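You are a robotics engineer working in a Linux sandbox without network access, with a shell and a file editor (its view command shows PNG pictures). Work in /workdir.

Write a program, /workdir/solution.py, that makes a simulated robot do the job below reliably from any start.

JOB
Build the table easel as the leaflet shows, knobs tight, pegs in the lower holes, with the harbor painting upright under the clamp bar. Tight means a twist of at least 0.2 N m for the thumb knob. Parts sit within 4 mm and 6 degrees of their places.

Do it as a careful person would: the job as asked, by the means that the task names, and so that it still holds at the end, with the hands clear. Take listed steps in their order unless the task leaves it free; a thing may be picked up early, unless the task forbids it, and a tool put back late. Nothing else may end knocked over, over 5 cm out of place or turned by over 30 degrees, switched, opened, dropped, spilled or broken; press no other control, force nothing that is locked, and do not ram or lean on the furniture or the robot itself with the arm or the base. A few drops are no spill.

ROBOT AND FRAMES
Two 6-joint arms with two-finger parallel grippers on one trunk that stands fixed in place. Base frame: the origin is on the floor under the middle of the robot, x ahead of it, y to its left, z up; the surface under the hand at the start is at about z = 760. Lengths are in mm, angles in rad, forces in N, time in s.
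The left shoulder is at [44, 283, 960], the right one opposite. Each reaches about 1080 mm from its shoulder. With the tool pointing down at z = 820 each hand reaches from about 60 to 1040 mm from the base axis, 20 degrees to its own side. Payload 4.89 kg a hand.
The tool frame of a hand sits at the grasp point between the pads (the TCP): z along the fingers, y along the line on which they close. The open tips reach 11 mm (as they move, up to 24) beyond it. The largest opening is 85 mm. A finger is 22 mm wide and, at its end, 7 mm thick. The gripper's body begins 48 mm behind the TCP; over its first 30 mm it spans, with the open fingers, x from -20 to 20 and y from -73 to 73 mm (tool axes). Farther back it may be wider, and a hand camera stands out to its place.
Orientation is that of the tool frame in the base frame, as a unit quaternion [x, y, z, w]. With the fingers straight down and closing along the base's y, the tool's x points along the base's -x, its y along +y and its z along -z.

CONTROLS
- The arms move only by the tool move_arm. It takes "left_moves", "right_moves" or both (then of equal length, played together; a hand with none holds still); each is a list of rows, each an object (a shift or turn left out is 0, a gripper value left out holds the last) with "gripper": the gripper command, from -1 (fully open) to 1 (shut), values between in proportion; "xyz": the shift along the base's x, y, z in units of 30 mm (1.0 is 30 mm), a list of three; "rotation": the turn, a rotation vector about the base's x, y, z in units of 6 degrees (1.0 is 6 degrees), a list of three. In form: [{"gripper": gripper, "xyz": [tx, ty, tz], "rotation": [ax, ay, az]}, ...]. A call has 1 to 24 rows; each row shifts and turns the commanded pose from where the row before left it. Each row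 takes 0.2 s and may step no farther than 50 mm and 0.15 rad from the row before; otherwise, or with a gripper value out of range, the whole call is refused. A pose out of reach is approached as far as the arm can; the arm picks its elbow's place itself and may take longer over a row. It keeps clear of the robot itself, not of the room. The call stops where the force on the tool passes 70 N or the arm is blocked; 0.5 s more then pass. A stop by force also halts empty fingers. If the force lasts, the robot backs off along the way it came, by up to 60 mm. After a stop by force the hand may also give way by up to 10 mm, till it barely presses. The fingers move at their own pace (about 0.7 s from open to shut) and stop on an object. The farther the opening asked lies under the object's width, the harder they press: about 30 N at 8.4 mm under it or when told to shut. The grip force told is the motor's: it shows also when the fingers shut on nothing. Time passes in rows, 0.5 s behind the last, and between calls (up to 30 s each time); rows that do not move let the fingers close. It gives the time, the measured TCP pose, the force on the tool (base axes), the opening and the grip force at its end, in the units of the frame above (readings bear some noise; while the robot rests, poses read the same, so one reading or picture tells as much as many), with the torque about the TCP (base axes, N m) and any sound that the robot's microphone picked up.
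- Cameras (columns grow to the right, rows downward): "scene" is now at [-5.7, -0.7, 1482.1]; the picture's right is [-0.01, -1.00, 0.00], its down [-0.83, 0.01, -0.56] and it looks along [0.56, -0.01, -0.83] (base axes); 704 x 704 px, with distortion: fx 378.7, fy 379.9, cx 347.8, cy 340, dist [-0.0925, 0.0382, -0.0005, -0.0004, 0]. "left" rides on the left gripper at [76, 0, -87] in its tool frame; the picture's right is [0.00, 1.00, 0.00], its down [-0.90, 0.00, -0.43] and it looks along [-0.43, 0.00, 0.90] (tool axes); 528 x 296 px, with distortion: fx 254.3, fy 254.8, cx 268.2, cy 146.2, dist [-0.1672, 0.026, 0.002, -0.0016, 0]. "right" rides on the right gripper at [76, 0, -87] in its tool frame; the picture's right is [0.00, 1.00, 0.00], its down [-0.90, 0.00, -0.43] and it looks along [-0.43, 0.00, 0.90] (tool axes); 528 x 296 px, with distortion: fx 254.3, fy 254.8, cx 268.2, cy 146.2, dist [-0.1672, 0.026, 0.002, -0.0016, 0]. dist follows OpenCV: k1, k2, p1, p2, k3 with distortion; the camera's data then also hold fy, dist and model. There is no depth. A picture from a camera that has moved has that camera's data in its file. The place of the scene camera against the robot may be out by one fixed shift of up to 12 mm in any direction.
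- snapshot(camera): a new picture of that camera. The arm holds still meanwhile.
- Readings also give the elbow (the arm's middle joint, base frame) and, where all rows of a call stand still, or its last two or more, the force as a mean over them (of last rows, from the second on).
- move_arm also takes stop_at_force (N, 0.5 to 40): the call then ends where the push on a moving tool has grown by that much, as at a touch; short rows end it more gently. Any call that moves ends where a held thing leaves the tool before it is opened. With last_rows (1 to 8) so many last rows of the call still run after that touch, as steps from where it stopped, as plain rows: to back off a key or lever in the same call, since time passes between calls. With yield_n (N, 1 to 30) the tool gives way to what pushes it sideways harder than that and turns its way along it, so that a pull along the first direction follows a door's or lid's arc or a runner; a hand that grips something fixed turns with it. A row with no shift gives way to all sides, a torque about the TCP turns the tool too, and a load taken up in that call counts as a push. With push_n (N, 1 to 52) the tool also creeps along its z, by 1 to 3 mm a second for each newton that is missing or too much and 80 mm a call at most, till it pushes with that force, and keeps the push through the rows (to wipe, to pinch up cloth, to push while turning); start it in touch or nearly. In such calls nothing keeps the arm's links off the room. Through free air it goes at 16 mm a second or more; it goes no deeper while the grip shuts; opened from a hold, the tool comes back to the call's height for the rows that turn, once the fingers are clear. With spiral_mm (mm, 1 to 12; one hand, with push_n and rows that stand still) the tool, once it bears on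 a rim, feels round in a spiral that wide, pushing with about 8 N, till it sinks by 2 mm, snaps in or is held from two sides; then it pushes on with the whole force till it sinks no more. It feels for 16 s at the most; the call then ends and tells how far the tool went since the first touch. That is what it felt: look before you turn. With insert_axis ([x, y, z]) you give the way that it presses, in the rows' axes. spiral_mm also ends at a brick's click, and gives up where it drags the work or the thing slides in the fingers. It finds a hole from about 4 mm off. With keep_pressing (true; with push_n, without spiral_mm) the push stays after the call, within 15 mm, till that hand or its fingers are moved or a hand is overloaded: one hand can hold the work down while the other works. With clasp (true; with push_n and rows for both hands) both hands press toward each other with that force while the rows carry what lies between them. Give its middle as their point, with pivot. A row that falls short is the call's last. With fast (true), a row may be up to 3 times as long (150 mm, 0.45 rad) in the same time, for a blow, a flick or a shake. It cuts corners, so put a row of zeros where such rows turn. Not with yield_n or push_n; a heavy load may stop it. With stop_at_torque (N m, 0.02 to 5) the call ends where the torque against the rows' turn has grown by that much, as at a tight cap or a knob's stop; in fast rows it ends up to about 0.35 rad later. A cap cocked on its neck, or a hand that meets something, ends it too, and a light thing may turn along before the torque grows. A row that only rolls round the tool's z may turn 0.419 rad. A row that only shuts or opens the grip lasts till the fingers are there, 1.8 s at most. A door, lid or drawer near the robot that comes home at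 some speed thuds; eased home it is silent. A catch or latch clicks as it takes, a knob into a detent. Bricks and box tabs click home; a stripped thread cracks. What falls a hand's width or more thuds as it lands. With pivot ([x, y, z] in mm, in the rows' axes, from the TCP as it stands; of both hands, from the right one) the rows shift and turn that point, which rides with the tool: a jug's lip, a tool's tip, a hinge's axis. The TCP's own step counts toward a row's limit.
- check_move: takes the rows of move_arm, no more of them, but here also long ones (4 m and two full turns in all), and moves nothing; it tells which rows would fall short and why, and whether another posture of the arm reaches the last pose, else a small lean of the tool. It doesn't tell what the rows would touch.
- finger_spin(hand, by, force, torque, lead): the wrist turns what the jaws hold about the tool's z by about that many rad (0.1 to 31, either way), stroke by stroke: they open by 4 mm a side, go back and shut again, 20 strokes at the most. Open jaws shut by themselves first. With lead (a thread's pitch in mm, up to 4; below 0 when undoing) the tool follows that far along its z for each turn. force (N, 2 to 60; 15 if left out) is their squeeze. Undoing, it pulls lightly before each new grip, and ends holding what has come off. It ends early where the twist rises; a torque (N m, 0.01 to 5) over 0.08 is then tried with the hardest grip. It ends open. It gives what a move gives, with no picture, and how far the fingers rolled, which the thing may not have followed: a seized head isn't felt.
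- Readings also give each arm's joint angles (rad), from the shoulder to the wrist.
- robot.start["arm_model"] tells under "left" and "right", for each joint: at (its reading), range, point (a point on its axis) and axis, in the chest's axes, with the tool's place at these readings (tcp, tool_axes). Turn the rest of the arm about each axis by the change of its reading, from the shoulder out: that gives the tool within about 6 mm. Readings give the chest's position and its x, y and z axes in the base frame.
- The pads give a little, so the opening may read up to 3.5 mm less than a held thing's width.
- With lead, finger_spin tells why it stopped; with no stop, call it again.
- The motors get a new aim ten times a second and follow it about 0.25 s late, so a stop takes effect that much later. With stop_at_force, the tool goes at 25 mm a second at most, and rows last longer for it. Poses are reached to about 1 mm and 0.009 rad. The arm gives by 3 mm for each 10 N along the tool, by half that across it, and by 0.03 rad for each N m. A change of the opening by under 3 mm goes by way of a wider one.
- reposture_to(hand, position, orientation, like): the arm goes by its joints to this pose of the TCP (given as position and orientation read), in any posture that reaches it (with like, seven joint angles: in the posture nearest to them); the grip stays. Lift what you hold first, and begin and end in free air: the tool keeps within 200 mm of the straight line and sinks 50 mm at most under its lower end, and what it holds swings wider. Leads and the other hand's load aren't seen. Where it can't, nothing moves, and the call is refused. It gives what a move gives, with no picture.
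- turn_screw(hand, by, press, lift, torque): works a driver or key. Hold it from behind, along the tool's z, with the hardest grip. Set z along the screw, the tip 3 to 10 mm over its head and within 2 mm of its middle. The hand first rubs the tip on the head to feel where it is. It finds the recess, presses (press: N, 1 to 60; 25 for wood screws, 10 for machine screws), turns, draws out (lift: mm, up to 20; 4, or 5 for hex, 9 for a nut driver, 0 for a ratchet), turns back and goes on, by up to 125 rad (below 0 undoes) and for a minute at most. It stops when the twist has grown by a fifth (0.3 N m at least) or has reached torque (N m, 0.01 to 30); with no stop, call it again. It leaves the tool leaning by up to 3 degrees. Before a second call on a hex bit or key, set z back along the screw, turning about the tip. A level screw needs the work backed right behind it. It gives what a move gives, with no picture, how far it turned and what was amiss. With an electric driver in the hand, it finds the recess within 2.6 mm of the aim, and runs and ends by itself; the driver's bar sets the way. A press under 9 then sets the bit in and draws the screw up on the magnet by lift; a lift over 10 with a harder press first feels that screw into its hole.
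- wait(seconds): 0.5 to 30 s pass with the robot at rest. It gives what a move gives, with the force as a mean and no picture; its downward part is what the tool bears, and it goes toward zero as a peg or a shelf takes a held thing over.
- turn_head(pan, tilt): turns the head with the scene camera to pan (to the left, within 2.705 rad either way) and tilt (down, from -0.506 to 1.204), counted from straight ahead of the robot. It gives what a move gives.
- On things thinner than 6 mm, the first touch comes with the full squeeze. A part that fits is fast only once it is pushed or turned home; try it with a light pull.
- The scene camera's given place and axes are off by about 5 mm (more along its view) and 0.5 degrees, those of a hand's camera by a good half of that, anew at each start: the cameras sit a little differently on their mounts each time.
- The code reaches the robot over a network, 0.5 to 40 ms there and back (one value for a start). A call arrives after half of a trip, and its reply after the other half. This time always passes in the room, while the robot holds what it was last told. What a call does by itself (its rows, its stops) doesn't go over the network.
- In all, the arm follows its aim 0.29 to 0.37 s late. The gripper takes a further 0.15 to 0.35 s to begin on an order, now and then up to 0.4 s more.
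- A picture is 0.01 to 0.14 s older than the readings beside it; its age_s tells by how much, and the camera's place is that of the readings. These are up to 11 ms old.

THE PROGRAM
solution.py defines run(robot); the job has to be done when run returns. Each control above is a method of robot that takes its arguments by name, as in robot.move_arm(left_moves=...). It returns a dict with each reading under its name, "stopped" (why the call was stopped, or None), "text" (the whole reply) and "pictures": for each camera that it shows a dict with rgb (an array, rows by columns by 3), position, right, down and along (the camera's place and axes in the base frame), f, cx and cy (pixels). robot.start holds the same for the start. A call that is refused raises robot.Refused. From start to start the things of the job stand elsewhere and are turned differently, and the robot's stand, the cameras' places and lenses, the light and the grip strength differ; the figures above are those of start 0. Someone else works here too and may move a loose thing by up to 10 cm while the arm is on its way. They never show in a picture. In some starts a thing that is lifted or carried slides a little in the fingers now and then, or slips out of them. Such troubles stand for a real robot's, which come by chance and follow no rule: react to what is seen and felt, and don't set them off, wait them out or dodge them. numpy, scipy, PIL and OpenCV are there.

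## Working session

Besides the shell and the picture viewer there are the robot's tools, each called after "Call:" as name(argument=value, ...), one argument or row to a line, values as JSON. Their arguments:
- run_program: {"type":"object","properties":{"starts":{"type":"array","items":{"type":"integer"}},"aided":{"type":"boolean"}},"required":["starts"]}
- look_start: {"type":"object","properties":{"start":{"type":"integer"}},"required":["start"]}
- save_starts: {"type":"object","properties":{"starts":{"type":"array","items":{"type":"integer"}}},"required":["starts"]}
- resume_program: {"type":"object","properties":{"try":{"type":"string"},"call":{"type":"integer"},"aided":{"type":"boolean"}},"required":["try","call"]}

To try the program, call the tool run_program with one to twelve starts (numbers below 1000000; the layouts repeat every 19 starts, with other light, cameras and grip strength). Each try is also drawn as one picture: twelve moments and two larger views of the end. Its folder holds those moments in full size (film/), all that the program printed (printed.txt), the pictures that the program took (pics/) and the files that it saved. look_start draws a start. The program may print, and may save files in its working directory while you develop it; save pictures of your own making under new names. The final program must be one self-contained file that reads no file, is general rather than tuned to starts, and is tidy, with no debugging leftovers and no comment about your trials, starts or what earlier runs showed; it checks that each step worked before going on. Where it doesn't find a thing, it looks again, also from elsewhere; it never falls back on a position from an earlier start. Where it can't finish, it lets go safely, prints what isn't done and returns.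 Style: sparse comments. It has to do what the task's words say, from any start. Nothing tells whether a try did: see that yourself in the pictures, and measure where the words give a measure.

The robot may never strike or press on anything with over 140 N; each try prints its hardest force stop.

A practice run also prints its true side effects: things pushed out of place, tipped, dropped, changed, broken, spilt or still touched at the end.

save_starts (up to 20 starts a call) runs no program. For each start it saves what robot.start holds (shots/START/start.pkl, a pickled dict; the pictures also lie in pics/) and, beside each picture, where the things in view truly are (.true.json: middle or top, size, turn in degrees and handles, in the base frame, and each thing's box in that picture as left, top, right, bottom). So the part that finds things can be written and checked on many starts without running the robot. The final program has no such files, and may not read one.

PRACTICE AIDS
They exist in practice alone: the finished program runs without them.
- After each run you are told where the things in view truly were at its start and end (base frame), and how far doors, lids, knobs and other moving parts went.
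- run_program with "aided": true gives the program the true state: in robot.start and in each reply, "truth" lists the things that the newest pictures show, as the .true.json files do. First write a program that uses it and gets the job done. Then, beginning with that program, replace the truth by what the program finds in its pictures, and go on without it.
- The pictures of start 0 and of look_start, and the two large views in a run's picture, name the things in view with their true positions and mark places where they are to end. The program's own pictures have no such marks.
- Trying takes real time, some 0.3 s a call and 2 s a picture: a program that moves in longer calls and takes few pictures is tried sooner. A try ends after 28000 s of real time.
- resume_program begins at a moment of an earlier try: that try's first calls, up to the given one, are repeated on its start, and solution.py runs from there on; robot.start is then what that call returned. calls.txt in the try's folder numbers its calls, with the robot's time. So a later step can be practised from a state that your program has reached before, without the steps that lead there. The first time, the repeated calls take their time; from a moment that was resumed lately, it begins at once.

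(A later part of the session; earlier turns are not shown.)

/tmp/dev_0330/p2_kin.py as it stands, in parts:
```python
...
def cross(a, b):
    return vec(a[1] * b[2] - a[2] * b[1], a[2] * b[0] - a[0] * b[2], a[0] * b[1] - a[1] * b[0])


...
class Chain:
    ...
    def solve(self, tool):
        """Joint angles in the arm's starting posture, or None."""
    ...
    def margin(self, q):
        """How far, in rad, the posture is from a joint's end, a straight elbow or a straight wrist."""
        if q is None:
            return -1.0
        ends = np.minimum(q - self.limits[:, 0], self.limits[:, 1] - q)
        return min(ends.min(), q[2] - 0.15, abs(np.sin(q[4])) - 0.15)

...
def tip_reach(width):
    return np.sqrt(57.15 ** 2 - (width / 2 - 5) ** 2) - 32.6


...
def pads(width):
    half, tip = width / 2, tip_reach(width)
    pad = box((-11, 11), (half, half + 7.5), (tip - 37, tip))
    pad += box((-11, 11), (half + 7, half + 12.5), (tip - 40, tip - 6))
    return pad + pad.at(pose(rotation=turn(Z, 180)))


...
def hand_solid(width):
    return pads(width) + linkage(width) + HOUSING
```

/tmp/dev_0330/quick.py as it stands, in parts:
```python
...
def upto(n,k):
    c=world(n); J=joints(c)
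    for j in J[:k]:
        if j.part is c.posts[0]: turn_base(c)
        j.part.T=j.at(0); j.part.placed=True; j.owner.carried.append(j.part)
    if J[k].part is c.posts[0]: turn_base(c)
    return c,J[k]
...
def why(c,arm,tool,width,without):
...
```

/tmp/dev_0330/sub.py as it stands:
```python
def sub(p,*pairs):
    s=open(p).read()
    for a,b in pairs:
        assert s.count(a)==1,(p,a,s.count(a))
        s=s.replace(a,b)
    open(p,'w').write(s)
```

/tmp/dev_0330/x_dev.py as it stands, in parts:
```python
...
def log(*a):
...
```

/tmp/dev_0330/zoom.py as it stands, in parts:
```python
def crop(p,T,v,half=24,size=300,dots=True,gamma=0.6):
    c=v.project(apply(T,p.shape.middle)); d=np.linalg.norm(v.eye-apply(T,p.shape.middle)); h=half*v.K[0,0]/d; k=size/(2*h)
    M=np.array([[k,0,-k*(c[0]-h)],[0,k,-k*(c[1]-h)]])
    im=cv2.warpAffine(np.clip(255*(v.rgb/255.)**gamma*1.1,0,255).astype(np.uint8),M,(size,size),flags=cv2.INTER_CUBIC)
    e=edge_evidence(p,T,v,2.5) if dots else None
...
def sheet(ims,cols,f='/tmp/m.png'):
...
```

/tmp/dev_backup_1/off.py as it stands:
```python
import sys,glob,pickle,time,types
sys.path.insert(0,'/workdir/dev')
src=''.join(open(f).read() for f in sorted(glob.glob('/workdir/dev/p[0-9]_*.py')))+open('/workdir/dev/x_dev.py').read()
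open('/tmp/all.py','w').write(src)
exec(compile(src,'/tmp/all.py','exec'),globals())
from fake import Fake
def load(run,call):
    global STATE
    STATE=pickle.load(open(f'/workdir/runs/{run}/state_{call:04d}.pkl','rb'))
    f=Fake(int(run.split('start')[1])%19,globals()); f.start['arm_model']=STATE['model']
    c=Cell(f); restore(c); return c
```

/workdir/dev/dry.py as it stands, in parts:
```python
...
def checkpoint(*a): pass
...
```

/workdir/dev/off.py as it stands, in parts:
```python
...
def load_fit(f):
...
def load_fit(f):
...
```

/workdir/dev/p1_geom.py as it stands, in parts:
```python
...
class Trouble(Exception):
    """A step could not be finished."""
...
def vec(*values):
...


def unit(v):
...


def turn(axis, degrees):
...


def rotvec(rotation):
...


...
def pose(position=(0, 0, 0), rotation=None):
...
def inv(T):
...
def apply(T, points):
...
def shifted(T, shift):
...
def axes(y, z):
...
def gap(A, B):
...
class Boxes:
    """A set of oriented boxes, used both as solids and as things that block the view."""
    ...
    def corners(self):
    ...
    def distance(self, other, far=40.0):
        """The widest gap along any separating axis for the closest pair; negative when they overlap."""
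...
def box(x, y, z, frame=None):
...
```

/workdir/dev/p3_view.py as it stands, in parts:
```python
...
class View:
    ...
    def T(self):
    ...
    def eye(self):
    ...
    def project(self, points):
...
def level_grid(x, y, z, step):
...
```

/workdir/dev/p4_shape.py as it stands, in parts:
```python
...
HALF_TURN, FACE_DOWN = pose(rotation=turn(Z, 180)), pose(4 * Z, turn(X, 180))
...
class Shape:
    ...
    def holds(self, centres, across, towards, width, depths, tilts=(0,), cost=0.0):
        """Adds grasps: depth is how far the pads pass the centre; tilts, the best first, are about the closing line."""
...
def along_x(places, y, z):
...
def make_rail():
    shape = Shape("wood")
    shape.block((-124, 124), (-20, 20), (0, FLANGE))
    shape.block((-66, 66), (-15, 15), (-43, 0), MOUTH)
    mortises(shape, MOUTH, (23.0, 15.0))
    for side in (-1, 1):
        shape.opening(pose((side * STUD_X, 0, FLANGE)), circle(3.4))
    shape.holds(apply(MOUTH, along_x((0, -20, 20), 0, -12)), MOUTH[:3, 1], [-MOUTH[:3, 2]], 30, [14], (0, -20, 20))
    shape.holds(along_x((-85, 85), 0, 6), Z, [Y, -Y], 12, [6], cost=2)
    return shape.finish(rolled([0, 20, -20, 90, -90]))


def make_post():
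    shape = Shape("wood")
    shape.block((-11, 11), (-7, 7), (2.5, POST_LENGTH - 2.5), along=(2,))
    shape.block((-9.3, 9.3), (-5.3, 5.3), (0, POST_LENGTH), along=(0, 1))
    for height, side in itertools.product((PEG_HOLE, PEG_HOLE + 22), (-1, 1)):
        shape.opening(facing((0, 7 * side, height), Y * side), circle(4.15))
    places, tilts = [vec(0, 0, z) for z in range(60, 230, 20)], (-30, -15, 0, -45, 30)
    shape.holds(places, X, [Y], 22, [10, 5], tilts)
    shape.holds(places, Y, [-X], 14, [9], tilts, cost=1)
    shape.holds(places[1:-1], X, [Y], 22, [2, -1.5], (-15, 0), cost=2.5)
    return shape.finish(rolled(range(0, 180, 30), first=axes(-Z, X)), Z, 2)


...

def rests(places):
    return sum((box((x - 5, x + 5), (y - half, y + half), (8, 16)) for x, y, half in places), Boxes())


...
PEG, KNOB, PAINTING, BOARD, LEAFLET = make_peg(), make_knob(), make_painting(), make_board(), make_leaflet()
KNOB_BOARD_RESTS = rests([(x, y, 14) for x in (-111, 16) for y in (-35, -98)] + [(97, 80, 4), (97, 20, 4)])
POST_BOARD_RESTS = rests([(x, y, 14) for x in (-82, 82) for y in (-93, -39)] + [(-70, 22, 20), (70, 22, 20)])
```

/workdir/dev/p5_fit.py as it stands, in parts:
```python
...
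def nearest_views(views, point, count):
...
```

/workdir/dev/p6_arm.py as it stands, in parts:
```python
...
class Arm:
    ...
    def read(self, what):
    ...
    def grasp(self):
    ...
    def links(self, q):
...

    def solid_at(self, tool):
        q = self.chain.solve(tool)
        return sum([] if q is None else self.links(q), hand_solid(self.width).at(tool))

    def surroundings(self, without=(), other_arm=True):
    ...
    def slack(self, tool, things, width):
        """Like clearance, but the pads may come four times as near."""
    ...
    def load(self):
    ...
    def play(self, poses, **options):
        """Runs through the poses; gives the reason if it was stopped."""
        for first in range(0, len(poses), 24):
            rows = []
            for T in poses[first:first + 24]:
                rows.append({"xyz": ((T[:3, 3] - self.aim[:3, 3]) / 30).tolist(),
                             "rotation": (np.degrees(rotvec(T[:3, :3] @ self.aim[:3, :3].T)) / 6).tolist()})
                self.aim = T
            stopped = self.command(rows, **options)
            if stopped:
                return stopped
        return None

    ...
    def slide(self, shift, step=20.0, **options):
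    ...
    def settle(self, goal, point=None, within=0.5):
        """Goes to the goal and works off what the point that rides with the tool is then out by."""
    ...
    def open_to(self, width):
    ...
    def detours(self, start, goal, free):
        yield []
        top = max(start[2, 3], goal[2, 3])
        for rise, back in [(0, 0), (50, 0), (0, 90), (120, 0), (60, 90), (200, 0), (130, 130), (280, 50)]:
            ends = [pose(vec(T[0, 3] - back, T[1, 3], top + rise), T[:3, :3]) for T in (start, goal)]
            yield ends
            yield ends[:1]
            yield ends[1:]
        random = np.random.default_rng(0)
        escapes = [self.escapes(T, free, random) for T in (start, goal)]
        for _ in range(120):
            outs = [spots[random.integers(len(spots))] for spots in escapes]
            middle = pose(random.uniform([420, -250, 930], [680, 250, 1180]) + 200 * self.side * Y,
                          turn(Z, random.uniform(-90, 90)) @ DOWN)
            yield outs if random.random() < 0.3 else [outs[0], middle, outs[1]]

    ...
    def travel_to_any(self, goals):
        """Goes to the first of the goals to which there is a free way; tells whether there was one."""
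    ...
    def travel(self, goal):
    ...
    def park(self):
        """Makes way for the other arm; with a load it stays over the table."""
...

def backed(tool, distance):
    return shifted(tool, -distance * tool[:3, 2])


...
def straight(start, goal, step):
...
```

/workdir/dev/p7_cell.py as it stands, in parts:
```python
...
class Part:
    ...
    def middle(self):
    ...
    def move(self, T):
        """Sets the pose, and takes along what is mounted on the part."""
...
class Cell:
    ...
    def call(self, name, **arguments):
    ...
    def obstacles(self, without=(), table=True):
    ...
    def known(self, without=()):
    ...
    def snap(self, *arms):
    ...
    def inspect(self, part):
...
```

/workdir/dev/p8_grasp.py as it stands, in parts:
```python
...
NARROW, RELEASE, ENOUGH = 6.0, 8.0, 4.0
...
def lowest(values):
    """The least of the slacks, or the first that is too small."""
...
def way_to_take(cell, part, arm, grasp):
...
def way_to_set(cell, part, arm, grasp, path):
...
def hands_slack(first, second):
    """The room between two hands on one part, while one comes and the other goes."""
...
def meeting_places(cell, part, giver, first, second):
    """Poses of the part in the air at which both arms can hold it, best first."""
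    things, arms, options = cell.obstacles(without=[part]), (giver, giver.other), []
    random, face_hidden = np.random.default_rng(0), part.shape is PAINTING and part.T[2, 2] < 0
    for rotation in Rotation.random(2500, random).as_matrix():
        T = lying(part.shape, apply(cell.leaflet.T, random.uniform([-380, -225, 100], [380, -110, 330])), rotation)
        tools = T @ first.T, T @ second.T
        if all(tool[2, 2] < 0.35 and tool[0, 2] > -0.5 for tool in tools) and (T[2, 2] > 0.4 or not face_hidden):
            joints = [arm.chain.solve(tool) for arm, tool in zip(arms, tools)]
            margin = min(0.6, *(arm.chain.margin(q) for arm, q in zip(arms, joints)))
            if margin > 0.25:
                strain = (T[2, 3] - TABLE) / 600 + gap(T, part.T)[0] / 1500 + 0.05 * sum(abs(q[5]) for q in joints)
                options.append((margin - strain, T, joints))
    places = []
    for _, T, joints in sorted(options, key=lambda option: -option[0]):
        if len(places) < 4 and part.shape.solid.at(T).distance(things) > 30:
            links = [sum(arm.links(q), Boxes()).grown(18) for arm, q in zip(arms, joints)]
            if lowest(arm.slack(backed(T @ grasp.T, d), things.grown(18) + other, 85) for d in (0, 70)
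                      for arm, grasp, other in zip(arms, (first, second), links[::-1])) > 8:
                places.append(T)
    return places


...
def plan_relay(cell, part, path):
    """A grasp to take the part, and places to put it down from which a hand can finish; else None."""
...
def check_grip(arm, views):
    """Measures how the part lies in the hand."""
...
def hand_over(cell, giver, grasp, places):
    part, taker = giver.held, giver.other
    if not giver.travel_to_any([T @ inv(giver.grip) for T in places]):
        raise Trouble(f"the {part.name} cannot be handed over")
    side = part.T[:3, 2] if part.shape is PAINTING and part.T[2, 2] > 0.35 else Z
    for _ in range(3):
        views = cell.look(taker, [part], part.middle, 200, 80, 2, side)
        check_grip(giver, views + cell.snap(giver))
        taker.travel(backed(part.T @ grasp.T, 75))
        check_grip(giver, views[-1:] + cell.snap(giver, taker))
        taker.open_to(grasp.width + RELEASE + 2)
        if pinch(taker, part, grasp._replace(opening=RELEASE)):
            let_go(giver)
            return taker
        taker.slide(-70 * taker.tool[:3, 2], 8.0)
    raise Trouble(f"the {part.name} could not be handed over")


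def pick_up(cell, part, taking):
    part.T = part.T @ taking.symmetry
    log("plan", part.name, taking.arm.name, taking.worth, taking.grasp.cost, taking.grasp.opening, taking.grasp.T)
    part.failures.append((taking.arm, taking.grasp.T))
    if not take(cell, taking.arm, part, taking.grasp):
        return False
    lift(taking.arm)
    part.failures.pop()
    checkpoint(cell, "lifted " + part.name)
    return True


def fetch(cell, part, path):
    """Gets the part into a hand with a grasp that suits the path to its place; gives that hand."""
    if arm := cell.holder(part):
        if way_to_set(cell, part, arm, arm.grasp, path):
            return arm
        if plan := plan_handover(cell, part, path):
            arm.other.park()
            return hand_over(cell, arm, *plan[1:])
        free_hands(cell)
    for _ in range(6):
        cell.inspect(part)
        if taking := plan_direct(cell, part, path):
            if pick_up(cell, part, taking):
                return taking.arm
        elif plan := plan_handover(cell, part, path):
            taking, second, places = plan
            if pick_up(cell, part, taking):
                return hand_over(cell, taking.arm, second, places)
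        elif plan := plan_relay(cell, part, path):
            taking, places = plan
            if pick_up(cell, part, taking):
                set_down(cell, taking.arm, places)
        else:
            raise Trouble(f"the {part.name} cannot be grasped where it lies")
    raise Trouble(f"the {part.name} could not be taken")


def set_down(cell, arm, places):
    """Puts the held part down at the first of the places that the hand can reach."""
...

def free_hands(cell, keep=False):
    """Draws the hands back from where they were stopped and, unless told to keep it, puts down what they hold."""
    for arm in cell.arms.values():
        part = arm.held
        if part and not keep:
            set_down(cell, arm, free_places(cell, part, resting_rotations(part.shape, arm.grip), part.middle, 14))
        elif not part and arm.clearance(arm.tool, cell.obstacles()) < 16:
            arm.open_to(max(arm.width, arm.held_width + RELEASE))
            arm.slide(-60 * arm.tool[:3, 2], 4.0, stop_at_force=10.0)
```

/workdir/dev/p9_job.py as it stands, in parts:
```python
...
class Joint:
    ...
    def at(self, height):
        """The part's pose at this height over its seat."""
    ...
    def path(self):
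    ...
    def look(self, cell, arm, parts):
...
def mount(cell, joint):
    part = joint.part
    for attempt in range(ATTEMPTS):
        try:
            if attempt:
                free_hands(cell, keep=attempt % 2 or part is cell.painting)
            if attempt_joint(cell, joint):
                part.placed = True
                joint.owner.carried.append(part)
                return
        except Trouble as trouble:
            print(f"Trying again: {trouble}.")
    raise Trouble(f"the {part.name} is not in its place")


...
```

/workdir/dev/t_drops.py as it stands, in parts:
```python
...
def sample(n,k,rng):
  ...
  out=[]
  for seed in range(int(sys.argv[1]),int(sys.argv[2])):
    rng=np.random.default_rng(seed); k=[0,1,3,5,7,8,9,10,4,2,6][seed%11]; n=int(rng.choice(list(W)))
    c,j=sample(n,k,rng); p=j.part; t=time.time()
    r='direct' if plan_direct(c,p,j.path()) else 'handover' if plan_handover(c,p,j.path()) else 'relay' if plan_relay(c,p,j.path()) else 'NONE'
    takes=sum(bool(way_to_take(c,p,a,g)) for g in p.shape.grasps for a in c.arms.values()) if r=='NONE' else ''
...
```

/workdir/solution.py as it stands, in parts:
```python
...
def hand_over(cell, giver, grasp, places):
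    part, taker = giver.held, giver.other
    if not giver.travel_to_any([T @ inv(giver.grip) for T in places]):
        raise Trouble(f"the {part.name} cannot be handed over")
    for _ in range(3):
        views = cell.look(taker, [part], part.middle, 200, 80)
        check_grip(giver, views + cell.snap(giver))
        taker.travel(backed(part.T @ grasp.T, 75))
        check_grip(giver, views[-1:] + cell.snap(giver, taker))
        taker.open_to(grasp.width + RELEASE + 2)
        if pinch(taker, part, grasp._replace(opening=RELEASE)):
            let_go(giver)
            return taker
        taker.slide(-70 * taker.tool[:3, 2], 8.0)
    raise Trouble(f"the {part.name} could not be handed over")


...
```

```bash
cd /workdir && export OMP_NUM_THREADS=1 && cat > /tmp/t2.py <<'E'
exec(open('/workdir/dev/t_drops.py').read())
rng=np.random.default_rng(27); k=8; n=int(rng.choice(list(W))); c,j=sample(n,k,rng); p=j.part; path=j.path()
for a in c.arms.values():
    tk=[t for g in p.shape.grasps if (t:=way_to_take(c,p,a,g))]
    st=[t for g in p.shape.grasps if g.scoop is None and (t:=way_to_set(c,p,a.other,g,path))]
    print(a.name,[t.grasp.T[:3,3].round() for t in tk],[t.grasp.T[:3,3].round() for t in st])
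    for t in tk:
        print([round(hands_slack(t.grasp,s.grasp),1) for s in st])
for n in W:
    c,j=upto(n,8); p=j.part
    print(n,[''.join('X' if way_to_set(c,p,a,g,j.path()) else '.' for g in p.shape.grasps if g.scoop is None) for a in c.arms.values()])
print([ (g.T[:3,3].round(),g.T[:3,0].round(1)) for g in p.shape.grasps if g.scoop is None])
E
python /tmp/t2.py
```

```text
left [] [array([86., 45.,  2.]), array([86., 45.,  2.]), array([84., 51.,  2.]), array([84., 51.,  2.]), array([87., 39.,  2.]), array([87., 39.,  2.])]
right [array([94., -0.,  2.]), array([94., -0.,  2.]), array([94., 25.,  2.]), array([94., 25.,  2.]), array([94., 25.,  2.]), array([94., 25.,  2.])] [array([ 0., 60.,  2.]), array([ 0., 60.,  2.]), array([-8., 60.,  2.]), array([-8., 60.,  2.]), array([ 8., 60.,  2.]), array([ 8., 60.,  2.]), array([-86.,  45.,   2.]), array([-86.,  45.,   2.]), array([-84.,  51.,   2.]), array([-84.,  51.,   2.]), array([-87.,  39.,   2.]), array([-87.,  39.,   2.])]
[9.0, 9.0, 9.0, 9.0, 9.0, 9.0, 9.0, 9.0, 9.0, 9.0, 9.0, 9.0]
[9.0, 9.0, 9.0, 9.0, 9.0, 9.0, 9.0, 9.0, 9.0, 9.0, 9.0, 9.0]
[9.0, 9.0, 9.0, 9.0, 9.0, 9.0, 9.0, 9.0, 9.0, 9.0, 9.0, 9.0]
[9.0, 9.0, 9.0, 9.0, 9.0, 9.0, 9.0, 9.0, 9.0, 9.0, 9.0, 9.0]
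[9.0, 9.0, 9.0, 9.0, 9.0, 9.0, 9.0, 9.0, 9.0, 9.0, 9.0, 9.0]
[9.0, 9.0, 9.0, 9.0, 9.0, 9.0, 9.0, 9.0, 9.0, 9.0, 9.0, 9.0]
1 ['XXXXXX..XX....XXXX', '......XX..XXXX....']
4 ['........XX....XXXX', '......XX..XXXX....']
6 ['XXXXXX..XX....XXXX', '......XX..XXXX....']
7 ['XXXXXX..XX....XXXX', '......XX..XXXX....']
11 ['XXXXXX..XX....XXXX', '......XX..XXXX....']
12 ['........XX....XXXX', '......XX..XXXX....']
13 ['XXXX....XX....XXXX', '......XX..XXXX....']
14 ['XXXXXX..XX....XXXX', '......XX..XXXX....']
16 ['........XX....XXXX', '......XX..XXXX....']
17 ['........XX....XXXX', '......XX..XXXX....']
18 ['........XX....XXXX', 'XXXXXXXX..XXXX....']
0 ['XXXXXX..XX....XXXX', 'XXXXXXXX..XXXX....']
2 ['........XX....XXXX', '......XX..XXXX....']
3 ['XXXXXX..XX....XXXX', 'XXXXXXXX..XXXX....']
5 ['XXXX....XX....XXXX', '......XX..XXXX....']
8 ['XXXXXX..XX....XXXX', '......XX..XXXX....']
9 ['........XX....XXXX', '......XX..XXXX....']
10 ['XXXXXX..XX....XXXX', '......XX..XXXX....']
15 ['XXXX....XX....XXXX', '......XX..XXXX....']
[(array([ 0., 60.,  2.]), array([ 1.,  0., -0.])), (array([ 0., 60.,  2.]), array([-1.,  0.,  0.])), (array([-8., 60.,  2.]), array([ 1.,  0., -0.])), (array([-8., 60.,  2.]), array([-1.,  0.,  0.])), (array([ 8., 60.,  2.]), array([ 1.,  0., -0.])), (array([ 8., 60.,  2.]), array([-1.,  0.,  0.])), (array([86., 45.,  2.]), array([ 0.6, -0.8,  0. ])), (array([86., 45.,  2.]), array([-0.6,  0.8,  0. ])), (array([-86.,  45.,   2.]), array([ 0.6,  0.8, -0. ])), (array([-86.,  45.,   2.]), array([-0.6, -0.8,  0. ])), (array([84., 51.,  2.]), array([ 0.8, -0.6,  0. ])), (array([84., 51.,  2.]), array([-0.8,  0.6,  0. ])), (array([87., 39.,  2.]), array([ 0.3, -0.9,  0. ])), (array([87., 39.,  2.]), array([-0.3,  0.9,  0. ])), (array([-84.,  51.,   2.]), array([ 0.8,  0.6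, -0. ])), (array([-84.,  51.,   2.]), array([-0.8, -0.6,  0. ])), (array([-87.,  39.,   2.]), array([ 0.3,  0.9, -0. ])), (array([-87.,  39.,   2.]), array([-0.3, -0.9,  0. ]))]
```

```bash
cd /workdir && export OMP_NUM_THREADS=1 && python - <<'E'
exec(open('dev/sub.py').read())
sub('dev/p8_grasp.py',
('''    random, face_hidden = np.random.default_rng(0), part.shape is PAINTING and part.T[2, 2] < 0
''','''    random = np.random.default_rng(0)
'''),
(' and (T[2, 2] > 0.4 or not face_hidden):',':'),
('''    side = part.T[:3, 2] if part.shape is PAINTING and part.T[2, 2] > 0.35 else Z
''',''),
('200, 80, 2, side)','200, 80)'),
('''def pick_up(cell, part, taking):
    part.T = part.T @ taking.symmetry
''','''def show_face(cell, arm):
    """Rolls over a painting that lay on its face, to see which way up it is held."""
    part = arm.held
    if not arm.travel_to_any([shifted(arm.tool, up * Z) @ pose(rotation=turn(Z, roll))
                              for up in (40, 130) for roll in (180, 150, 210, 125)]):
        raise Trouble("the painting cannot be turned over")
    check_grip(arm, cell.look(arm.other, [part], part.middle, 220, 80, 2, part.T[:3, 2]) + cell.snap(arm))
    arm.other.park()


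def pick_up(cell, part, taking):
    part.T = part.T @ taking.symmetry
    face_down = part.shape is PAINTING and part.T[2, 2] < 0
'''),
('''    checkpoint(cell, "lifted " + part.name)
''','''    checkpoint(cell, "lifted " + part.name)
    if face_down:
        show_face(cell, taking.arm)
'''),
('''        else:
            raise Trouble(f"the {part.name} cannot be grasped where it lies")
''','''        else:
            dislodge(cell, part)
'''),
('''def free_hands(cell, keep=False):
    """Draws the hands back from where they were stopped and, unless told to keep it, puts down what they hold."""
''','''def free_hands(cell, keep=None):
    """Draws the hands back from where they were stopped, and puts down what they hold but the part to keep."""
'''),
('        if part and not keep:\n','        if part and part is not keep:\n'))
open('dev/p8_grasp.py','a').write('''

# ---------------------------------------------------------------- parts that lie badly

CLASP_OPENING, NUDGE = 24, 45.0


def clasping_tool(end, side):
    """A tool pose on the painting that puts one fingertip against this end of it."""
    z, out = turn(Y, 12 * end) @ -Z, turn(Y, 12 * end) @ X * end
    return pose(vec(76 * end, 0, 3) - out * CLASP_OPENING / 2 - z * tip_reach(CLASP_OPENING), axes(side * out, z))


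def plan_clasp(cell, part):
    """Tool poses for both hands at the ends of a painting that lies flat, and a way to its rack; else None."""
    flat = part.T if part.T[2, 2] > 0 else part.T @ FACE_DOWN
    things, (left, right) = cell.obstacles(without=[part]), cell.arms.values()
    goals = sorted((cell.rack, cell.rack @ HALF_TURN), key=lambda T: gap(T, flat)[1])

    def slacks(T, tools, width=CLASP_OPENING):
        yield from (arm.slack(T @ tool, things, width) for arm, tool in zip((left, right), tools))
        yield left.solid_at(T @ tools[0], width).distance(right.solid_at(T @ tools[1], width)) - 14

    for back, goal, end, *sides in itertools.product((0, 70, 140), goals, (1, -1), (1, -1), (1, -1)):
        tools = clasping_tool(end, sides[0]), clasping_tool(-end, sides[1])
        stations = [flat, shifted(flat, 50 * Z), shifted(flat, 50 * Z - back * X), shifted(goal, 50 * Z - back * X),
                    shifted(goal, 50 * Z), shifted(goal, 1.5 * Z)]
        path = [T for a, b in zip(stations, stations[1:]) for T in straight(a, b, 10.0)]
        if (lowest(itertools.chain(slacks(flat, tools, CLASP_OPENING + 8), *(slacks(T, tools) for T in path[::-2]))) >= ENOUGH
                and min(part.shape.solid.at(T).distance(things) for T in path[4:-5]) > 8):
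            return [flat] + path, [flat @ tool for tool in tools]
    return None


def clasp(cell, part, path, tools):
    """Carries the painting back to its rack between a fingertip of each hand."""
    left, right = arms = cell.arms.values()
    for arm, tool in zip(arms, tools):
        arm.park()
    for arm, tool in zip(arms, tools):
        arm.open_to(CLASP_OPENING)
        outside = shifted(tool, 4 * unit(tool[:3, 3] - tools[arm is left][:3, 3]))
        arm.travel(shifted(outside, 30 * Z))
        arm.settle(shifted(outside, 6 * Z))
        if arm.slide(-8.5 * Z, 0.5, stop_at_force=2.0):
            arm.slide(0.7 * Z)
        log("clasp down", arm.name, arm.tool[:3, 3] - outside[:3, 3], arm.read("contact_force"))
    poses = [path[0]] * 8 + straight(path[0], path[1], 2.0) + path[2:]
    for first in range(0, len(poses) - 1, 16):
        stretch = poses[first:first + 17]
        rows = [row(a, b) for a, b in zip(stretch, stretch[1:])]
        stopped = cell.call("move_arm", left_moves=rows, right_moves=rows, clasp=True, push_n=6.0,
                            pivot=(stretch[0][:3, 3] - right.tool[:3, 3]).tolist())["stopped"]
        squeeze = gap(*tools)[0] - gap(left.tool, right.tool)[0]
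        log("clasp", stopped, squeeze, left.read("contact_force"), right.read("contact_force"), left.tool, right.tool)
        cell.snap(left, right)
        if stopped or squeeze > 8:
            break
        part.move(stretch[-1] @ inv(stretch[0]) @ part.T)
    for arm in arms:
        arm.aim = arm.tool
        arm.open_to(CLASP_OPENING + 10)
    for arm in arms:
        arm.slide(-50 * arm.tool[:3, 2], 8.0)


def takeable(cell, part):
    return (any(way_to_take(cell, part, arm, grasp) for grasp in part.shape.grasps for arm in cell.arms.values())
            or part is cell.painting and plan_clasp(cell, part) is not None)


def plan_nudge(cell, part):
    """A hand, a place for its shut fingers and a direction in which to push the part clear; else None."""
    here, solid, things = part.T, part.solid(), cell.obstacles(without=[part])
    height = max(solid.corners()[:, 2].min() + 1.5, part.middle[2] - 6)
    leans = [np.eye(3)] + [turn(axis, lean) for lean in (20, 40) for axis in (X, -X, Y, -Y)]
    inward = apply(cell.leaflet.T, (0, -170, 0))[0] - part.middle[0]
    for way in sorted((turn(Z, yaw) @ X for yaw in range(0, 360, 20)), key=lambda way: abs(inward - NUDGE * way[0])):
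        if min(solid.at(pose(share * NUDGE * way + 2 * Z)).distance(things) for share in (0.2, 0.6, 1)) < 0:
            continue
        part.move(shifted(here, NUDGE * way))
        helps = takeable(cell, part)
        part.move(here)
        for lean, arm, side in itertools.product(leans if helps else (), cell.arms.values(), (1, -1)):
            tool = pose(part.middle, lean @ axes(side * way, -Z))
            tool = shifted(tool, (height - pads(0).at(tool).corners()[:, 2].min()) * Z)
            while hand_solid(0).at(tool).distance(solid) < 3:
                tool = shifted(tool, -2 * way)
            if lowest(arm.slack(backed(shifted(tool, share * NUDGE * way), back), things + arm.other.parked, 0)
                      for share in (0, 0.5, 1.1) for back in (0, 40)) >= ENOUGH:
                return arm, tool, way
    return None


def nudge(part, arm, tool, way):
    arm.other.park()
    arm.open_to(0)
    arm.travel(backed(tool, 40))
    arm.settle(backed(tool, 15))
    if arm.slide(15 * tool[:3, 2], 1.5, stop_at_force=3.0):
        arm.slide(Z)
    stopped = arm.slide((NUDGE + 4) * way, 3.0, stop_at_force=6.0)
    log("nudge", part.name, stopped, arm.tool[:3, 3] - tool[:3, 3], arm.read("contact_force"))
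    part.move(shifted(part.T, max(0.0, (arm.tool[:3, 3] - tool[:3, 3]) @ way - 4) * way))
    arm.slide(-3 * way)
    arm.slide(-40 * tool[:3, 2], 8.0)


def hindrance(cell, part):
    """A loose neighbour but for which the part could be taken; else None."""
    for other in cell.known([part, cell.base, cell.painting]):
        if other.solid().distance(part.solid(), 120) < 120:
            other.lost = True
            helps = takeable(cell, part)
            other.lost = False
            if helps:
                return other
    return None


def dislodge(cell, part):
    """Makes it possible to take a part that cannot be taken as it lies."""
    log("dislodge", part.name, part.T)
    if part is cell.painting and (plan := plan_clasp(cell, part)):
        return clasp(cell, part, *plan)
    if plan := plan_nudge(cell, part):
        return nudge(part, *plan)
    if other := hindrance(cell, part):
        cell.inspect(other)
        if plan := plan_relay(cell, other, [other.T]):
            return pick_up(cell, other, plan[0]) and set_down(cell, plan[0].arm, plan[1])
    raise Trouble(f"the {part.name} cannot be grasped where it lies")
''')
sub('dev/p6_arm.py',
('''    def solid_at(self, tool):
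        q = self.chain.solve(tool)
        return sum([] if q is None else self.links(q), hand_solid(self.width).at(tool))
''','''    def solid_at(self, tool, width=None):
        q = self.chain.solve(tool)
        return sum([] if q is None else self.links(q), hand_solid(width or self.width).at(tool))
'''),
('''                rows.append({"xyz": ((T[:3, 3] - self.aim[:3, 3]) / 30).tolist(),
                             "rotation": (np.degrees(rotvec(T[:3, :3] @ self.aim[:3, :3].T)) / 6).tolist()})
''','''                rows.append(row(self.aim, T))
'''),
('''def backed(tool, distance):''','''def row(A, B):
    return {"xyz": ((B[:3, 3] - A[:3, 3]) / 30).tolist(), "rotation": (np.degrees(rotvec(B[:3, :3] @ A[:3, :3].T)) / 6).tolist()}


def backed(tool, distance):'''))
sub('dev/p9_job.py',('free_hands(cell, keep=attempt % 2 or part is cell.painting)','free_hands(cell, keep=part if attempt % 2 or part is cell.painting else None)'))
sub('dev/p4_shape.py',
('''    shape.holds(along_x((-85, 85), 0, 6), Z, [Y, -Y], 12, [6], cost=2)
''','''    shape.holds(along_x((-85, 85), 0, 6), Z, [Y, -Y], 12, [6], cost=2)
    shape.holds(along_x((0, -80, 80), 0, 6), Y, [Z], 40, [6], (0, -25, 25), cost=2)
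'''))
sub('dev/t_drops.py',("else 'NONE'","else 'clasp' if p is c.painting and plan_clasp(c,p) else 'nudge' if plan_nudge(c,p) else 'other' if (o:=hindrance(c,p)) and plan_relay(c,o,[o.T]) else 'NONE'"),
("for seed in range(int(sys.argv[1]),int(sys.argv[2])):","for seed in eval(sys.argv[1]):"))
E
(timeout 560 python dev/t_drops.py "[144,137,142,3,0]" > /tmp/d0.txt 2>&1 &  timeout 560 python dev/t_drops.py "[27,32,13,121]" > /tmp/d1.txt 2>&1; wait); cat /tmp/d0.txt /tmp/d1.txt
```

```text
144 12 knob NONE 0 base [118. -99.  -7.] leaf [ 130. -229.   14.] pitch -0 upz -0.00 62s
137 17 painting NONE 0 base [292.  33.  -5.] leaf [272. -89.  15.] pitch 3 upz -1.00 37s
142 1 peg nudge  base [-53.  47.   7.] leaf [ -52. -121.   24.] pitch 8 upz 0.99 31s
3 8 peg nudge  base [309. -92.   9.] leaf [ 309. -211.   25.] pitch -37 upz 0.76 49s
0 9 socket rail handover  base [-328.   40.   23.] leaf [-332.  -66.   41.] pitch -14 upz -0.97 5s
27 1 painting handover  base [219.  33.   3.] leaf [ 220. -136.   20.] pitch -3 upz -0.97 4s
32 9 peg other  base [456.   9.  -5.] leaf [ 445. -173.   12.] pitch 5 upz 0.94 41s
13 10 post NONE 0 base [-396. -164.   -7.] leaf [-393. -301.    7.] pitch 0 upz -0.32 141s
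121 12 socket rail handover  base [-304.  178.    6.] leaf [-297.   40.   28.] pitch -0 upz -0.98 3s
```

```bash
cd /workdir && export OMP_NUM_THREADS=1 && python - <<'E'
exec(open('dev/sub.py').read())
sub('dev/p8_grasp.py',
('''        for lean, arm, side in itertools.product(leans if helps else (), cell.arms.values(), (1, -1)):
            tool = pose(part.middle, lean @ axes(side * way, -Z))
''','''        for lean, aside, arm, side in itertools.product(leans if helps else (), (0, 8, -8), cell.arms.values(), (1, -1)):
            tool = pose(part.middle + aside * np.cross(Z, way), lean @ axes(side * way, -Z))
'''))
sub('dev/p4_shape.py',('shape.holds(places, Y, [-X], 14, [9], tilts, cost=1)','shape.holds(places, Y, [-X], 14, [9, 4], tilts, cost=1)'))
E
cat > /tmp/t2.py <<'E'
exec(open('/workdir/dev/t_drops.py').read())
rng=np.random.default_rng(137); k=8; n=int(rng.choice(list(W))); c,j=sample(n,k,rng); p=j.part; path=j.path()
o=hindrance(c,p); print(o and o.name)
things=c.obstacles(without=[p]); flat=p.T@FACE_DOWN; print(flat, c.rack)
for end in(1,-1):
  for s in(1,-1):
    for a in c.arms.values(): print(end,s,a.name,round(a.slack(flat@clasping_tool(end,s),things,32),1),why(c,a,flat@clasping_tool(end,s),32,[p]))
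for q in c.known([p,c.base]): print(q.name,q.middle)
if o: print(plan_relay(c,o,[o.T]))
E
(python /tmp/t2.py > /tmp/a.txt 2>&1 & python dev/t_drops.py "[144,13]"; wait; cat /tmp/a.txt)
```

```text
144 12 knob nudge  base [118. -99.  -7.] leaf [ 130. -229.   14.] pitch -0 upz -0.00 24s
13 10 post direct  base [-396. -164.   -7.] leaf [-393. -301.    7.] pitch 0 upz -0.32 6s
None
[[  -0.99   -0.15    0.06  786.16]
 [   0.15   -0.99    0.01 -225.86]
 [   0.05    0.01    1.    771.55]
 [   0.      0.      0.      1.  ]] [[   0.      1.      0.03  785.94]
 [  -1.      0.      0.   -200.19]
 [   0.     -0.03    1.    779.41]
 [   0.      0.      0.      1.  ]]
1 1 left 20 margin 0.48 | self 37
1 1 right 20 margin 0.85 | self 40
1 -1 left 20 margin 0.48 | self 37
1 -1 right 20 margin 0.85 | self 40
-1 1 left -100.0 no ik
-1 1 right 18.0 margin 0.49 | self 40
-1 -1 left -100.0 no ik
-1 -1 right 20 margin 0.49 | self 40
top rail [ 602.79 -175.47  776.56]
clamp bar [ 773.84 -450.68  766.01]
```

```bash
cd /workdir && export OMP_NUM_THREADS=1 && cat >> /tmp/t2.py <<'E'
left,right=c.arms.values()
for goal in (c.rack,c.rack@HALF_TURN):
    tools=clasping_tool(1,1),clasping_tool(-1,1)
    for T in [flat]+straight(shifted(flat,50*Z),shifted(goal,50*Z),30)[::2]+[shifted(goal,1.5*Z)]:
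        print([round(a.slack(T@t,things,24)) for a,t in zip((left,right),tools)],round(left.solid_at(T@tools[0],24).distance(right.solid_at(T@tools[1],24))),round(p.shape.solid.at(T).distance(things)),[round(a.chain.margin(a.chain.solve(T@t)),2) for a,t in zip((left,right),tools)])
    print()
E
sed -i 's/^o=hindrance(c,p); print(o and o.name)/o=None/' /tmp/t2.py; python /tmp/t2.py | tail -22; sed -n 1,58p dev/p2_kin.py | grep -n "limits\|range" ; python -c "
import pickle; s=pickle.load(open('/workdir/shots/0/start.pkl','rb')); print([j['range'] for j in s['arm_model']['left']['joints']] if 'joints' in s['arm_model']['left'] else s['arm_model']['left'])"
```

```text
-1 -1 right 20 margin 0.49 | self 40
top rail [ 602.79 -175.47  776.56]
clamp bar [ 773.84 -450.68  766.01]
[20, 18] 18 0 [np.float64(0.48), np.float64(0.49)]
[20, 20] 16 31 [np.float64(0.35), np.float64(0.38)]
[-100, 8] -3 40 [np.float64(0.06), np.float64(0.34)]
[-100, 13] 25 40 [-1.0, np.float64(0.37)]
[-100, 20] 22 34 [-1.0, np.float64(0.46)]
[-100, 20] 13 29 [-1.0, np.float64(0.59)]
[-100, 20] 12 40 [-1.0, np.float64(0.73)]
[-100, 16] 11 40 [-1.0, np.float64(0.83)]
[-100, 10] 8 11 [-1.0, np.float64(0.83)]

[20, 18] 18 0 [np.float64(0.48), np.float64(0.49)]
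[19, 20] 25 33 [np.float64(0.51), np.float64(0.48)]
[20, 20] 33 40 [np.float64(0.61), np.float64(0.61)]
[20, 20] 35 40 [np.float64(0.64), np.float64(0.71)]
[9, 20] 35 40 [np.float64(0.62), np.float64(0.47)]
[-1, 20] 35 40 [np.float64(0.54), np.float64(0.22)]
[2, -100] 35 40 [np.float64(0.39), np.float64(-0.04)]
[-34, -100] 35 11 [np.float64(0.45), np.float64(-0.04)]

25:        self.limits = np.array(model["range"])[self.MOVING]
{'at': [0.11903, 0.27157, 0.0, 1.54043, 1.81218, 1.5708, 0.11868], 'range': [[-2.96706, 2.96706], [-1.65806, 1.95477], [0.0, 0.0], [0.03491, 2.86234], [-1.15192, 4.76475], [-2.96706, 2.96706], [-3.05433, 3.05433]], 'point': [[60.0, 420.0, 0.0], [43.6, 283.0, 0.0], [43.6, 283.0, 0.0], [172.4, 399.5, 409.4], [550.3, 354.3, 315.8], [535.3, 228.2, 315.8], [634.6, 216.4, 215.8]], 'axis': [[0.0, 0.0, -1.0], [0.1187, 0.9929, 0.0], [0.0, 0.0, 0.0], [0.1187, 0.9929, 0.0], [-0.1187, -0.9929, 0.0], [0.9929, -0.1187, 0.0001], [-0.0001, 0.0001, 1.0]], 'slides': [False, False, False, False, False, False, False], 'tcp': [634.6, 216.4, 73.7], 'tool_axes': [[-1.0, 0.0002, -0.0001], [0.0002, 1.0, -0.0001], [0.0001, -0.0001, -1.0]]}
```

```bash
cd /workdir && python - <<'E'
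import cv2,glob,numpy as np
fs=sorted(glob.glob('runs/015_start27/pics/*right.png'))
sel=[f for f in fs if int(f.split('/')[-1].split('_')[0]) in range(770,830)]
print(sel)
ims=[cv2.resize(cv2.imread(f),None,fx=1.4,fy=1.4)[::-1,::-1] for f in (sel[0],sel[1],sel[-3],sel[-1])]
a=np.vstack([np.hstack(ims[:2]),np.hstack(ims[2:])])
cv2.imwrite('/tmp/m.png',np.clip(255*(a/255.)**.75,0,255).astype(np.uint8))
E
```

```text
['runs/015_start27/pics/789_right.png', 'runs/015_start27/pics/796_right.png', 'runs/015_start27/pics/808_right.png', 'runs/015_start27/pics/814_right.png', 'runs/015_start27/pics/820_right.png', 'runs/015_start27/pics/823_right.png', 'runs/015_start27/pics/826_right.png']
```

View /tmp/m.png

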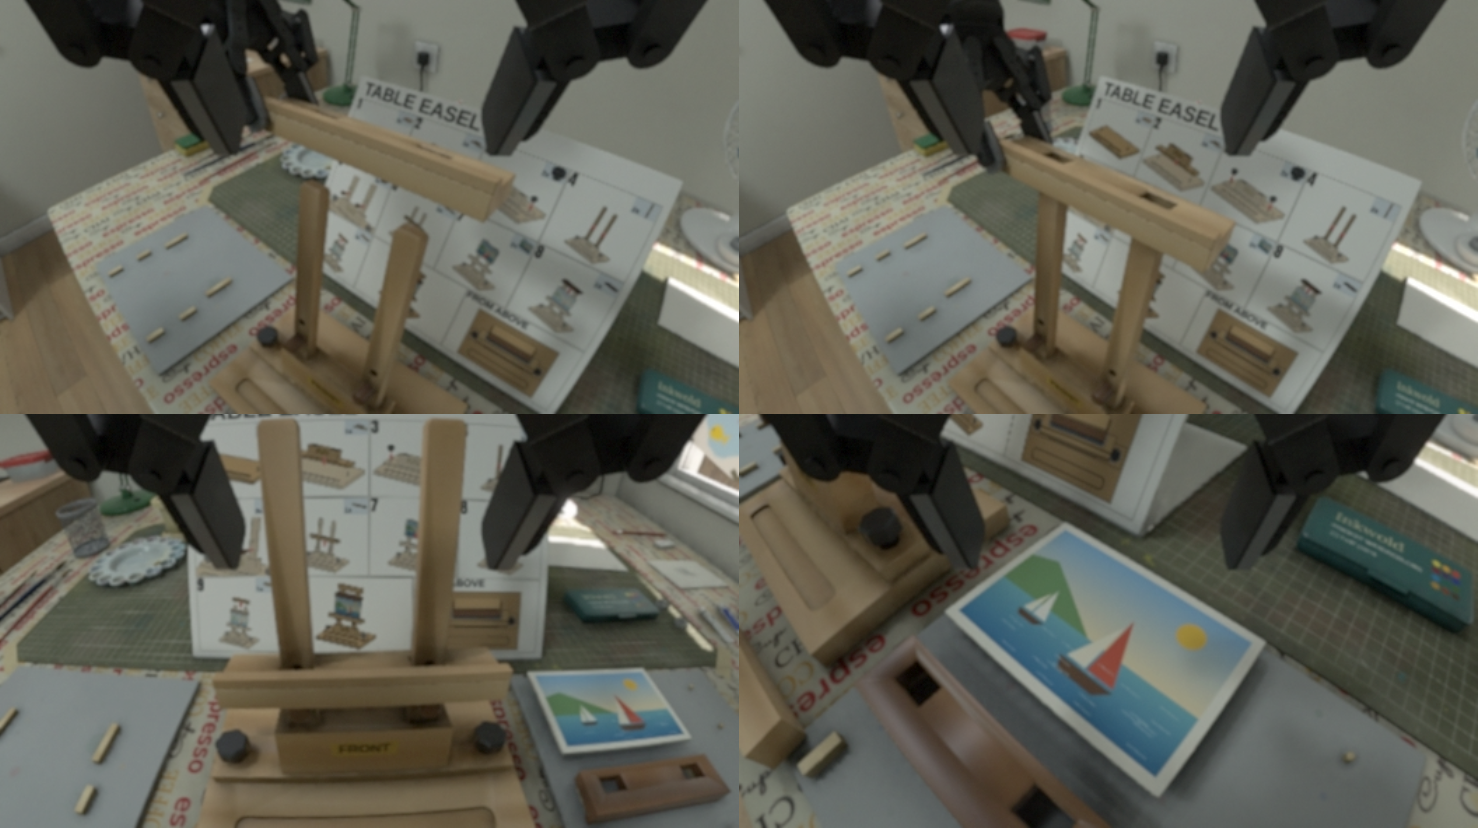

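View /workdir/start0/pics/000_scene.png

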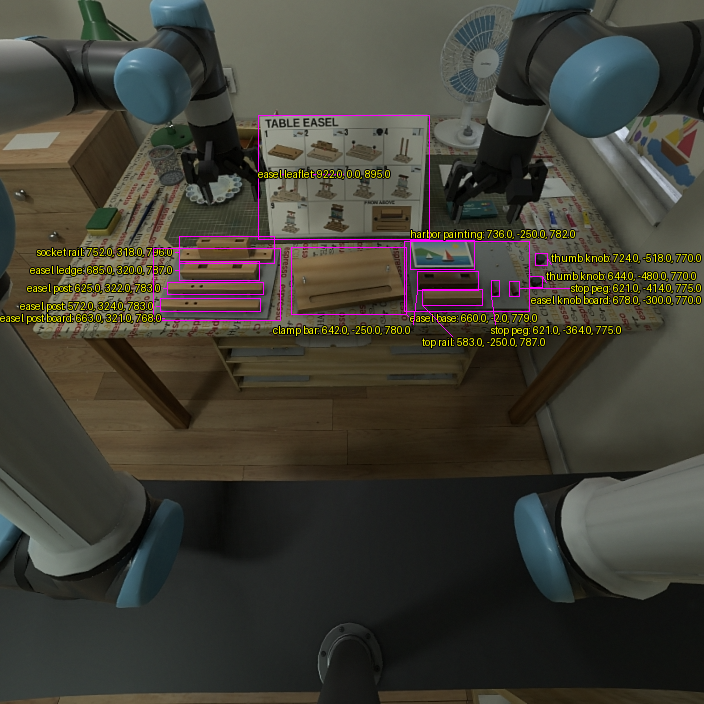

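```bash
cd /workdir && export OMP_NUM_THREADS=1 && cat > /tmp/t3.py <<'E'
exec(open('/workdir/dev/off.py').read())
exec(open('/workdir/dev/zoom.py').read())
c=load('015_start31',sorted(int(f[-8:-4]) for f in glob.glob('/workdir/runs/015_start31/state_*.pkl'))[0])
B=min(c.boards,key=lambda T:np.linalg.norm(T[:3,3]-c.painting.middle)); print(inv(B)@c.painting.T)
ims=[]
for f in sorted(glob.glob('/workdir/runs/015_start31/fit_*views*.pkl')):
  p,vs,a=load_fit(f)
  for v in nearest_views(vs,c.painting.middle,2):
    g=level_grid((-150,150),(-130,130),20,.5)
    im=v.sample(v.rgb,v.project(apply(B,g))); im=np.clip(255*(im/255)**.7,0,255).astype(np.uint8).transpose(1,0,2)[::-1].copy()
    for x in range(-150,151,50): cv2.line(im,(2*(x+150),0),(2*(x+150),520),(255,255,0),1)
    for y in range(-100,101,50): cv2.line(im,(0,520-2*(y+130)),(600,520-2*(y+130)),(255,255,0),1)
    ims.append(im)
sheet(ims,2)
E
python /tmp/t3.py
```

```text
[[  1.     0.    -0.   -49.71]
 [ -0.     1.     0.02  58.44]
 [  0.    -0.02   1.    18.32]
 [  0.     0.     0.     1.  ]]
```

View /tmp/m.png

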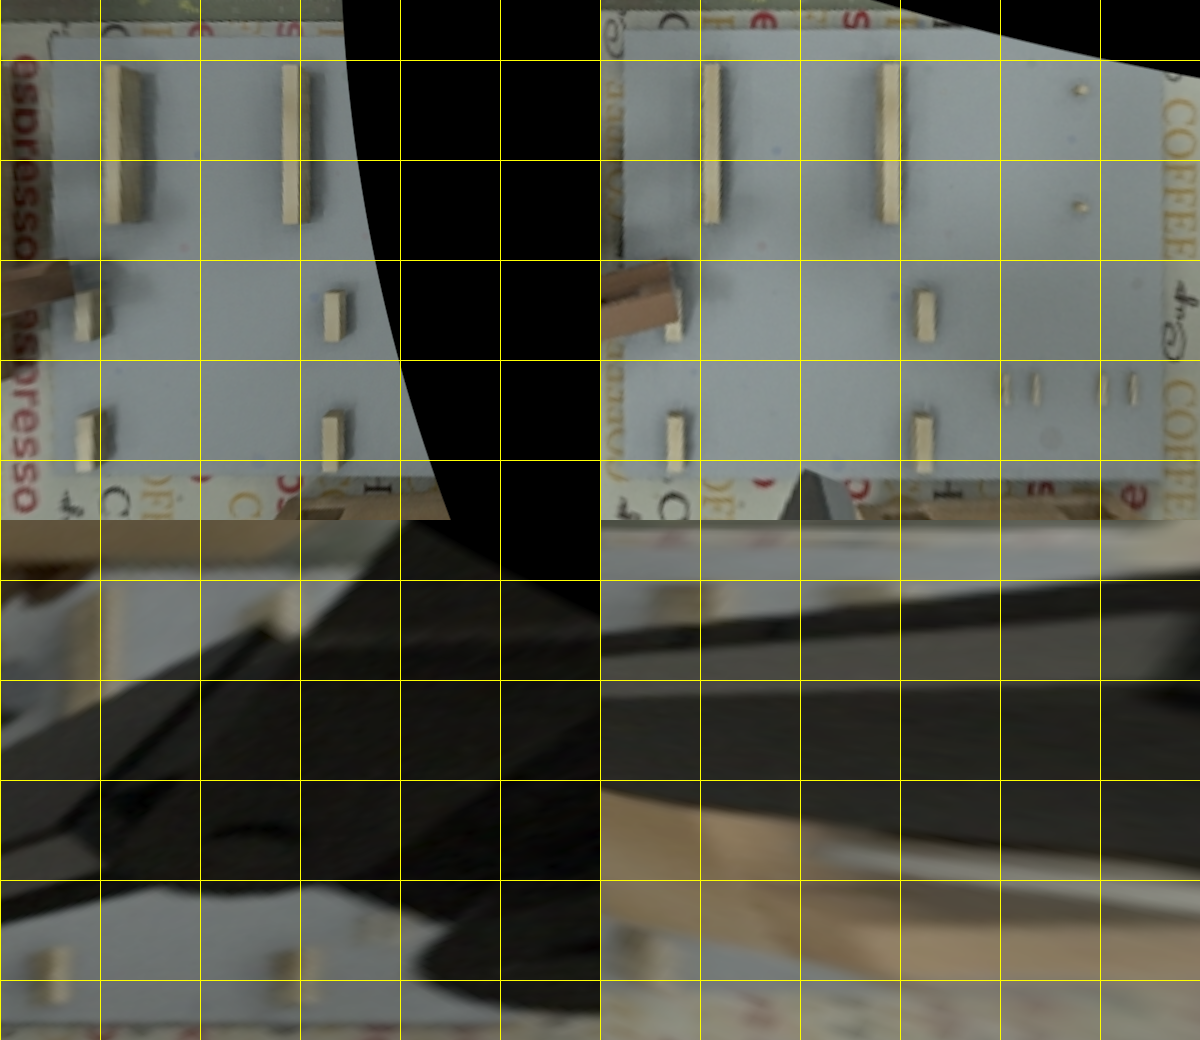

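```bash
cd /workdir && export OMP_NUM_THREADS=1 && python - <<'E'
exec(open('dev/sub.py').read())
sub('dev/p4_shape.py',
('''def rests(places):
    return sum((box((x - 5, x + 5), (y - half, y + half), (8, 16)) for x, y, half in places), Boxes())''',
'''def rests(places, top=16):
    return sum((box((x - 5, x + 5), (y - half, y + half), (8, top)) for x, y, half in places), Boxes())'''),
('''KNOB_BOARD_RESTS = rests([(x, y, 14) for x in (-111, 16) for y in (-35, -98)] + [(97, 80, 4), (97, 20, 4)])
''','''KNOB_BOARD_RESTS = (rests([(x, y, 14) for x in (-111, 16) for y in (-35, -98)] + [(97, 80, 4), (97, 20, 4)])
                    + rests([(-95, 58, 40), (-5, 58, 40)], 19))
'''))
sub('dev/p8_grasp.py',
('''and a way to its rack; else None."""''','''and its way to a raised place; else None."""'''),
('''    goals = sorted((cell.rack, cell.rack @ HALF_TURN), key=lambda T: gap(T, flat)[1])
''','''    places = cell.rack, cell.base.T @ pose((0, -76, 0))
    goals = sorted((T @ S for T in places for S in (np.eye(4), HALF_TURN)), key=lambda T: np.dot(gap(T, flat), (1, 3)))
'''),
('shifted(goal, 1.5 * Z)]','shifted(goal, 2 * Z)]'),
('Carries the painting back to its rack between','Carries the painting along the path between'),
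('''    for arm, tool in zip(arms, tools):
        arm.park()
''','''    for arm in arms:
        arm.park()
'''))
E
(timeout 570 python dev/t_drops.py "range(5,1000,22)" > /tmp/d0.txt 2>&1 &  timeout 570 python dev/t_drops.py "range(16,1000,22)" > /tmp/d1.txt 2>&1; wait); cat /tmp/d0.txt /tmp/d1.txt | awk '{print $4}' | sort | uniq -c; grep -hv handover /tmp/d0.txt /tmp/d1.txt
```

```text
      4 NONE
      1 direct
     72 handover
     13 nudge
      1 other
49 1 painting nudge  base [252.  13.   8.] leaf [ 253. -155.   25.] pitch -8 upz 0.99 8s
93 15 painting other  base [204.  89.   1.] leaf [205. -79.  20.] pitch 0 upz -1.00 19s
291 1 painting nudge  base [213.  51.   5.] leaf [ 214. -117.   22.] pitch -1 upz 0.99 21s
335 6 painting NONE 0 base [195.  31.   3.] leaf [196. -90.  23.] pitch 8 upz 0.99 33s
709 8 painting nudge  base [230. -11.  10.] leaf [ 225. -135.   27.] pitch -3 upz -0.99 10s
753 12 painting nudge  base [248.  44.   4.] leaf [258. -84.  24.] pitch -6 upz 1.00 17s
775 15 painting nudge  base [246.  86.   5.] leaf [247. -82.  23.] pitch -4 upz 1.00 9s
819 5 painting NONE 0 base [181.  82.   5.] leaf [188. -76.  24.] pitch 8 upz -0.99 12s
170 8 painting nudge  base [245.  54.   2.] leaf [237. -69.  20.] pitch 0 upz -1.00 7s
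192 8 painting direct  base [178. -31.  26.] leaf [ 175. -158.   43.] pitch -10 upz -0.98 1s
302 8 painting nudge  base [209. -19.  10.] leaf [ 205. -144.   27.] pitch 1 upz -0.99 10s
324 17 painting NONE 0 base [329. 177. -17.] leaf [308.  56.   4.] pitch 0 upz -1.00 9s
456 13 painting nudge  base [357.  55.  -0.] leaf [367. -89.  16.] pitch 1 upz 1.00 13s
610 16 painting NONE 0 base [314.  70.   1.] leaf [296. -49.  20.] pitch 0 upz 0.98 11s
632 13 painting nudge  base [245.  -3.  11.] leaf [ 254. -145.   26.] pitch -4 upz 0.99 7s
676 1 painting nudge  base [248. -26.  12.] leaf [ 249. -194.   29.] pitch -4 upz 0.99 11s
698 8 painting nudge  base [251.  24.   6.] leaf [244. -99.  24.] pitch -5 upz -0.99 9s
808 9 painting nudge  base [248.  87.   2.] leaf [246. -75.  20.] pitch 0 upz -1.00 10s
874 0 painting nudge  base [261.  53.   2.] leaf [252. -71.  20.] pitch 0 upz -1.00 7s
```

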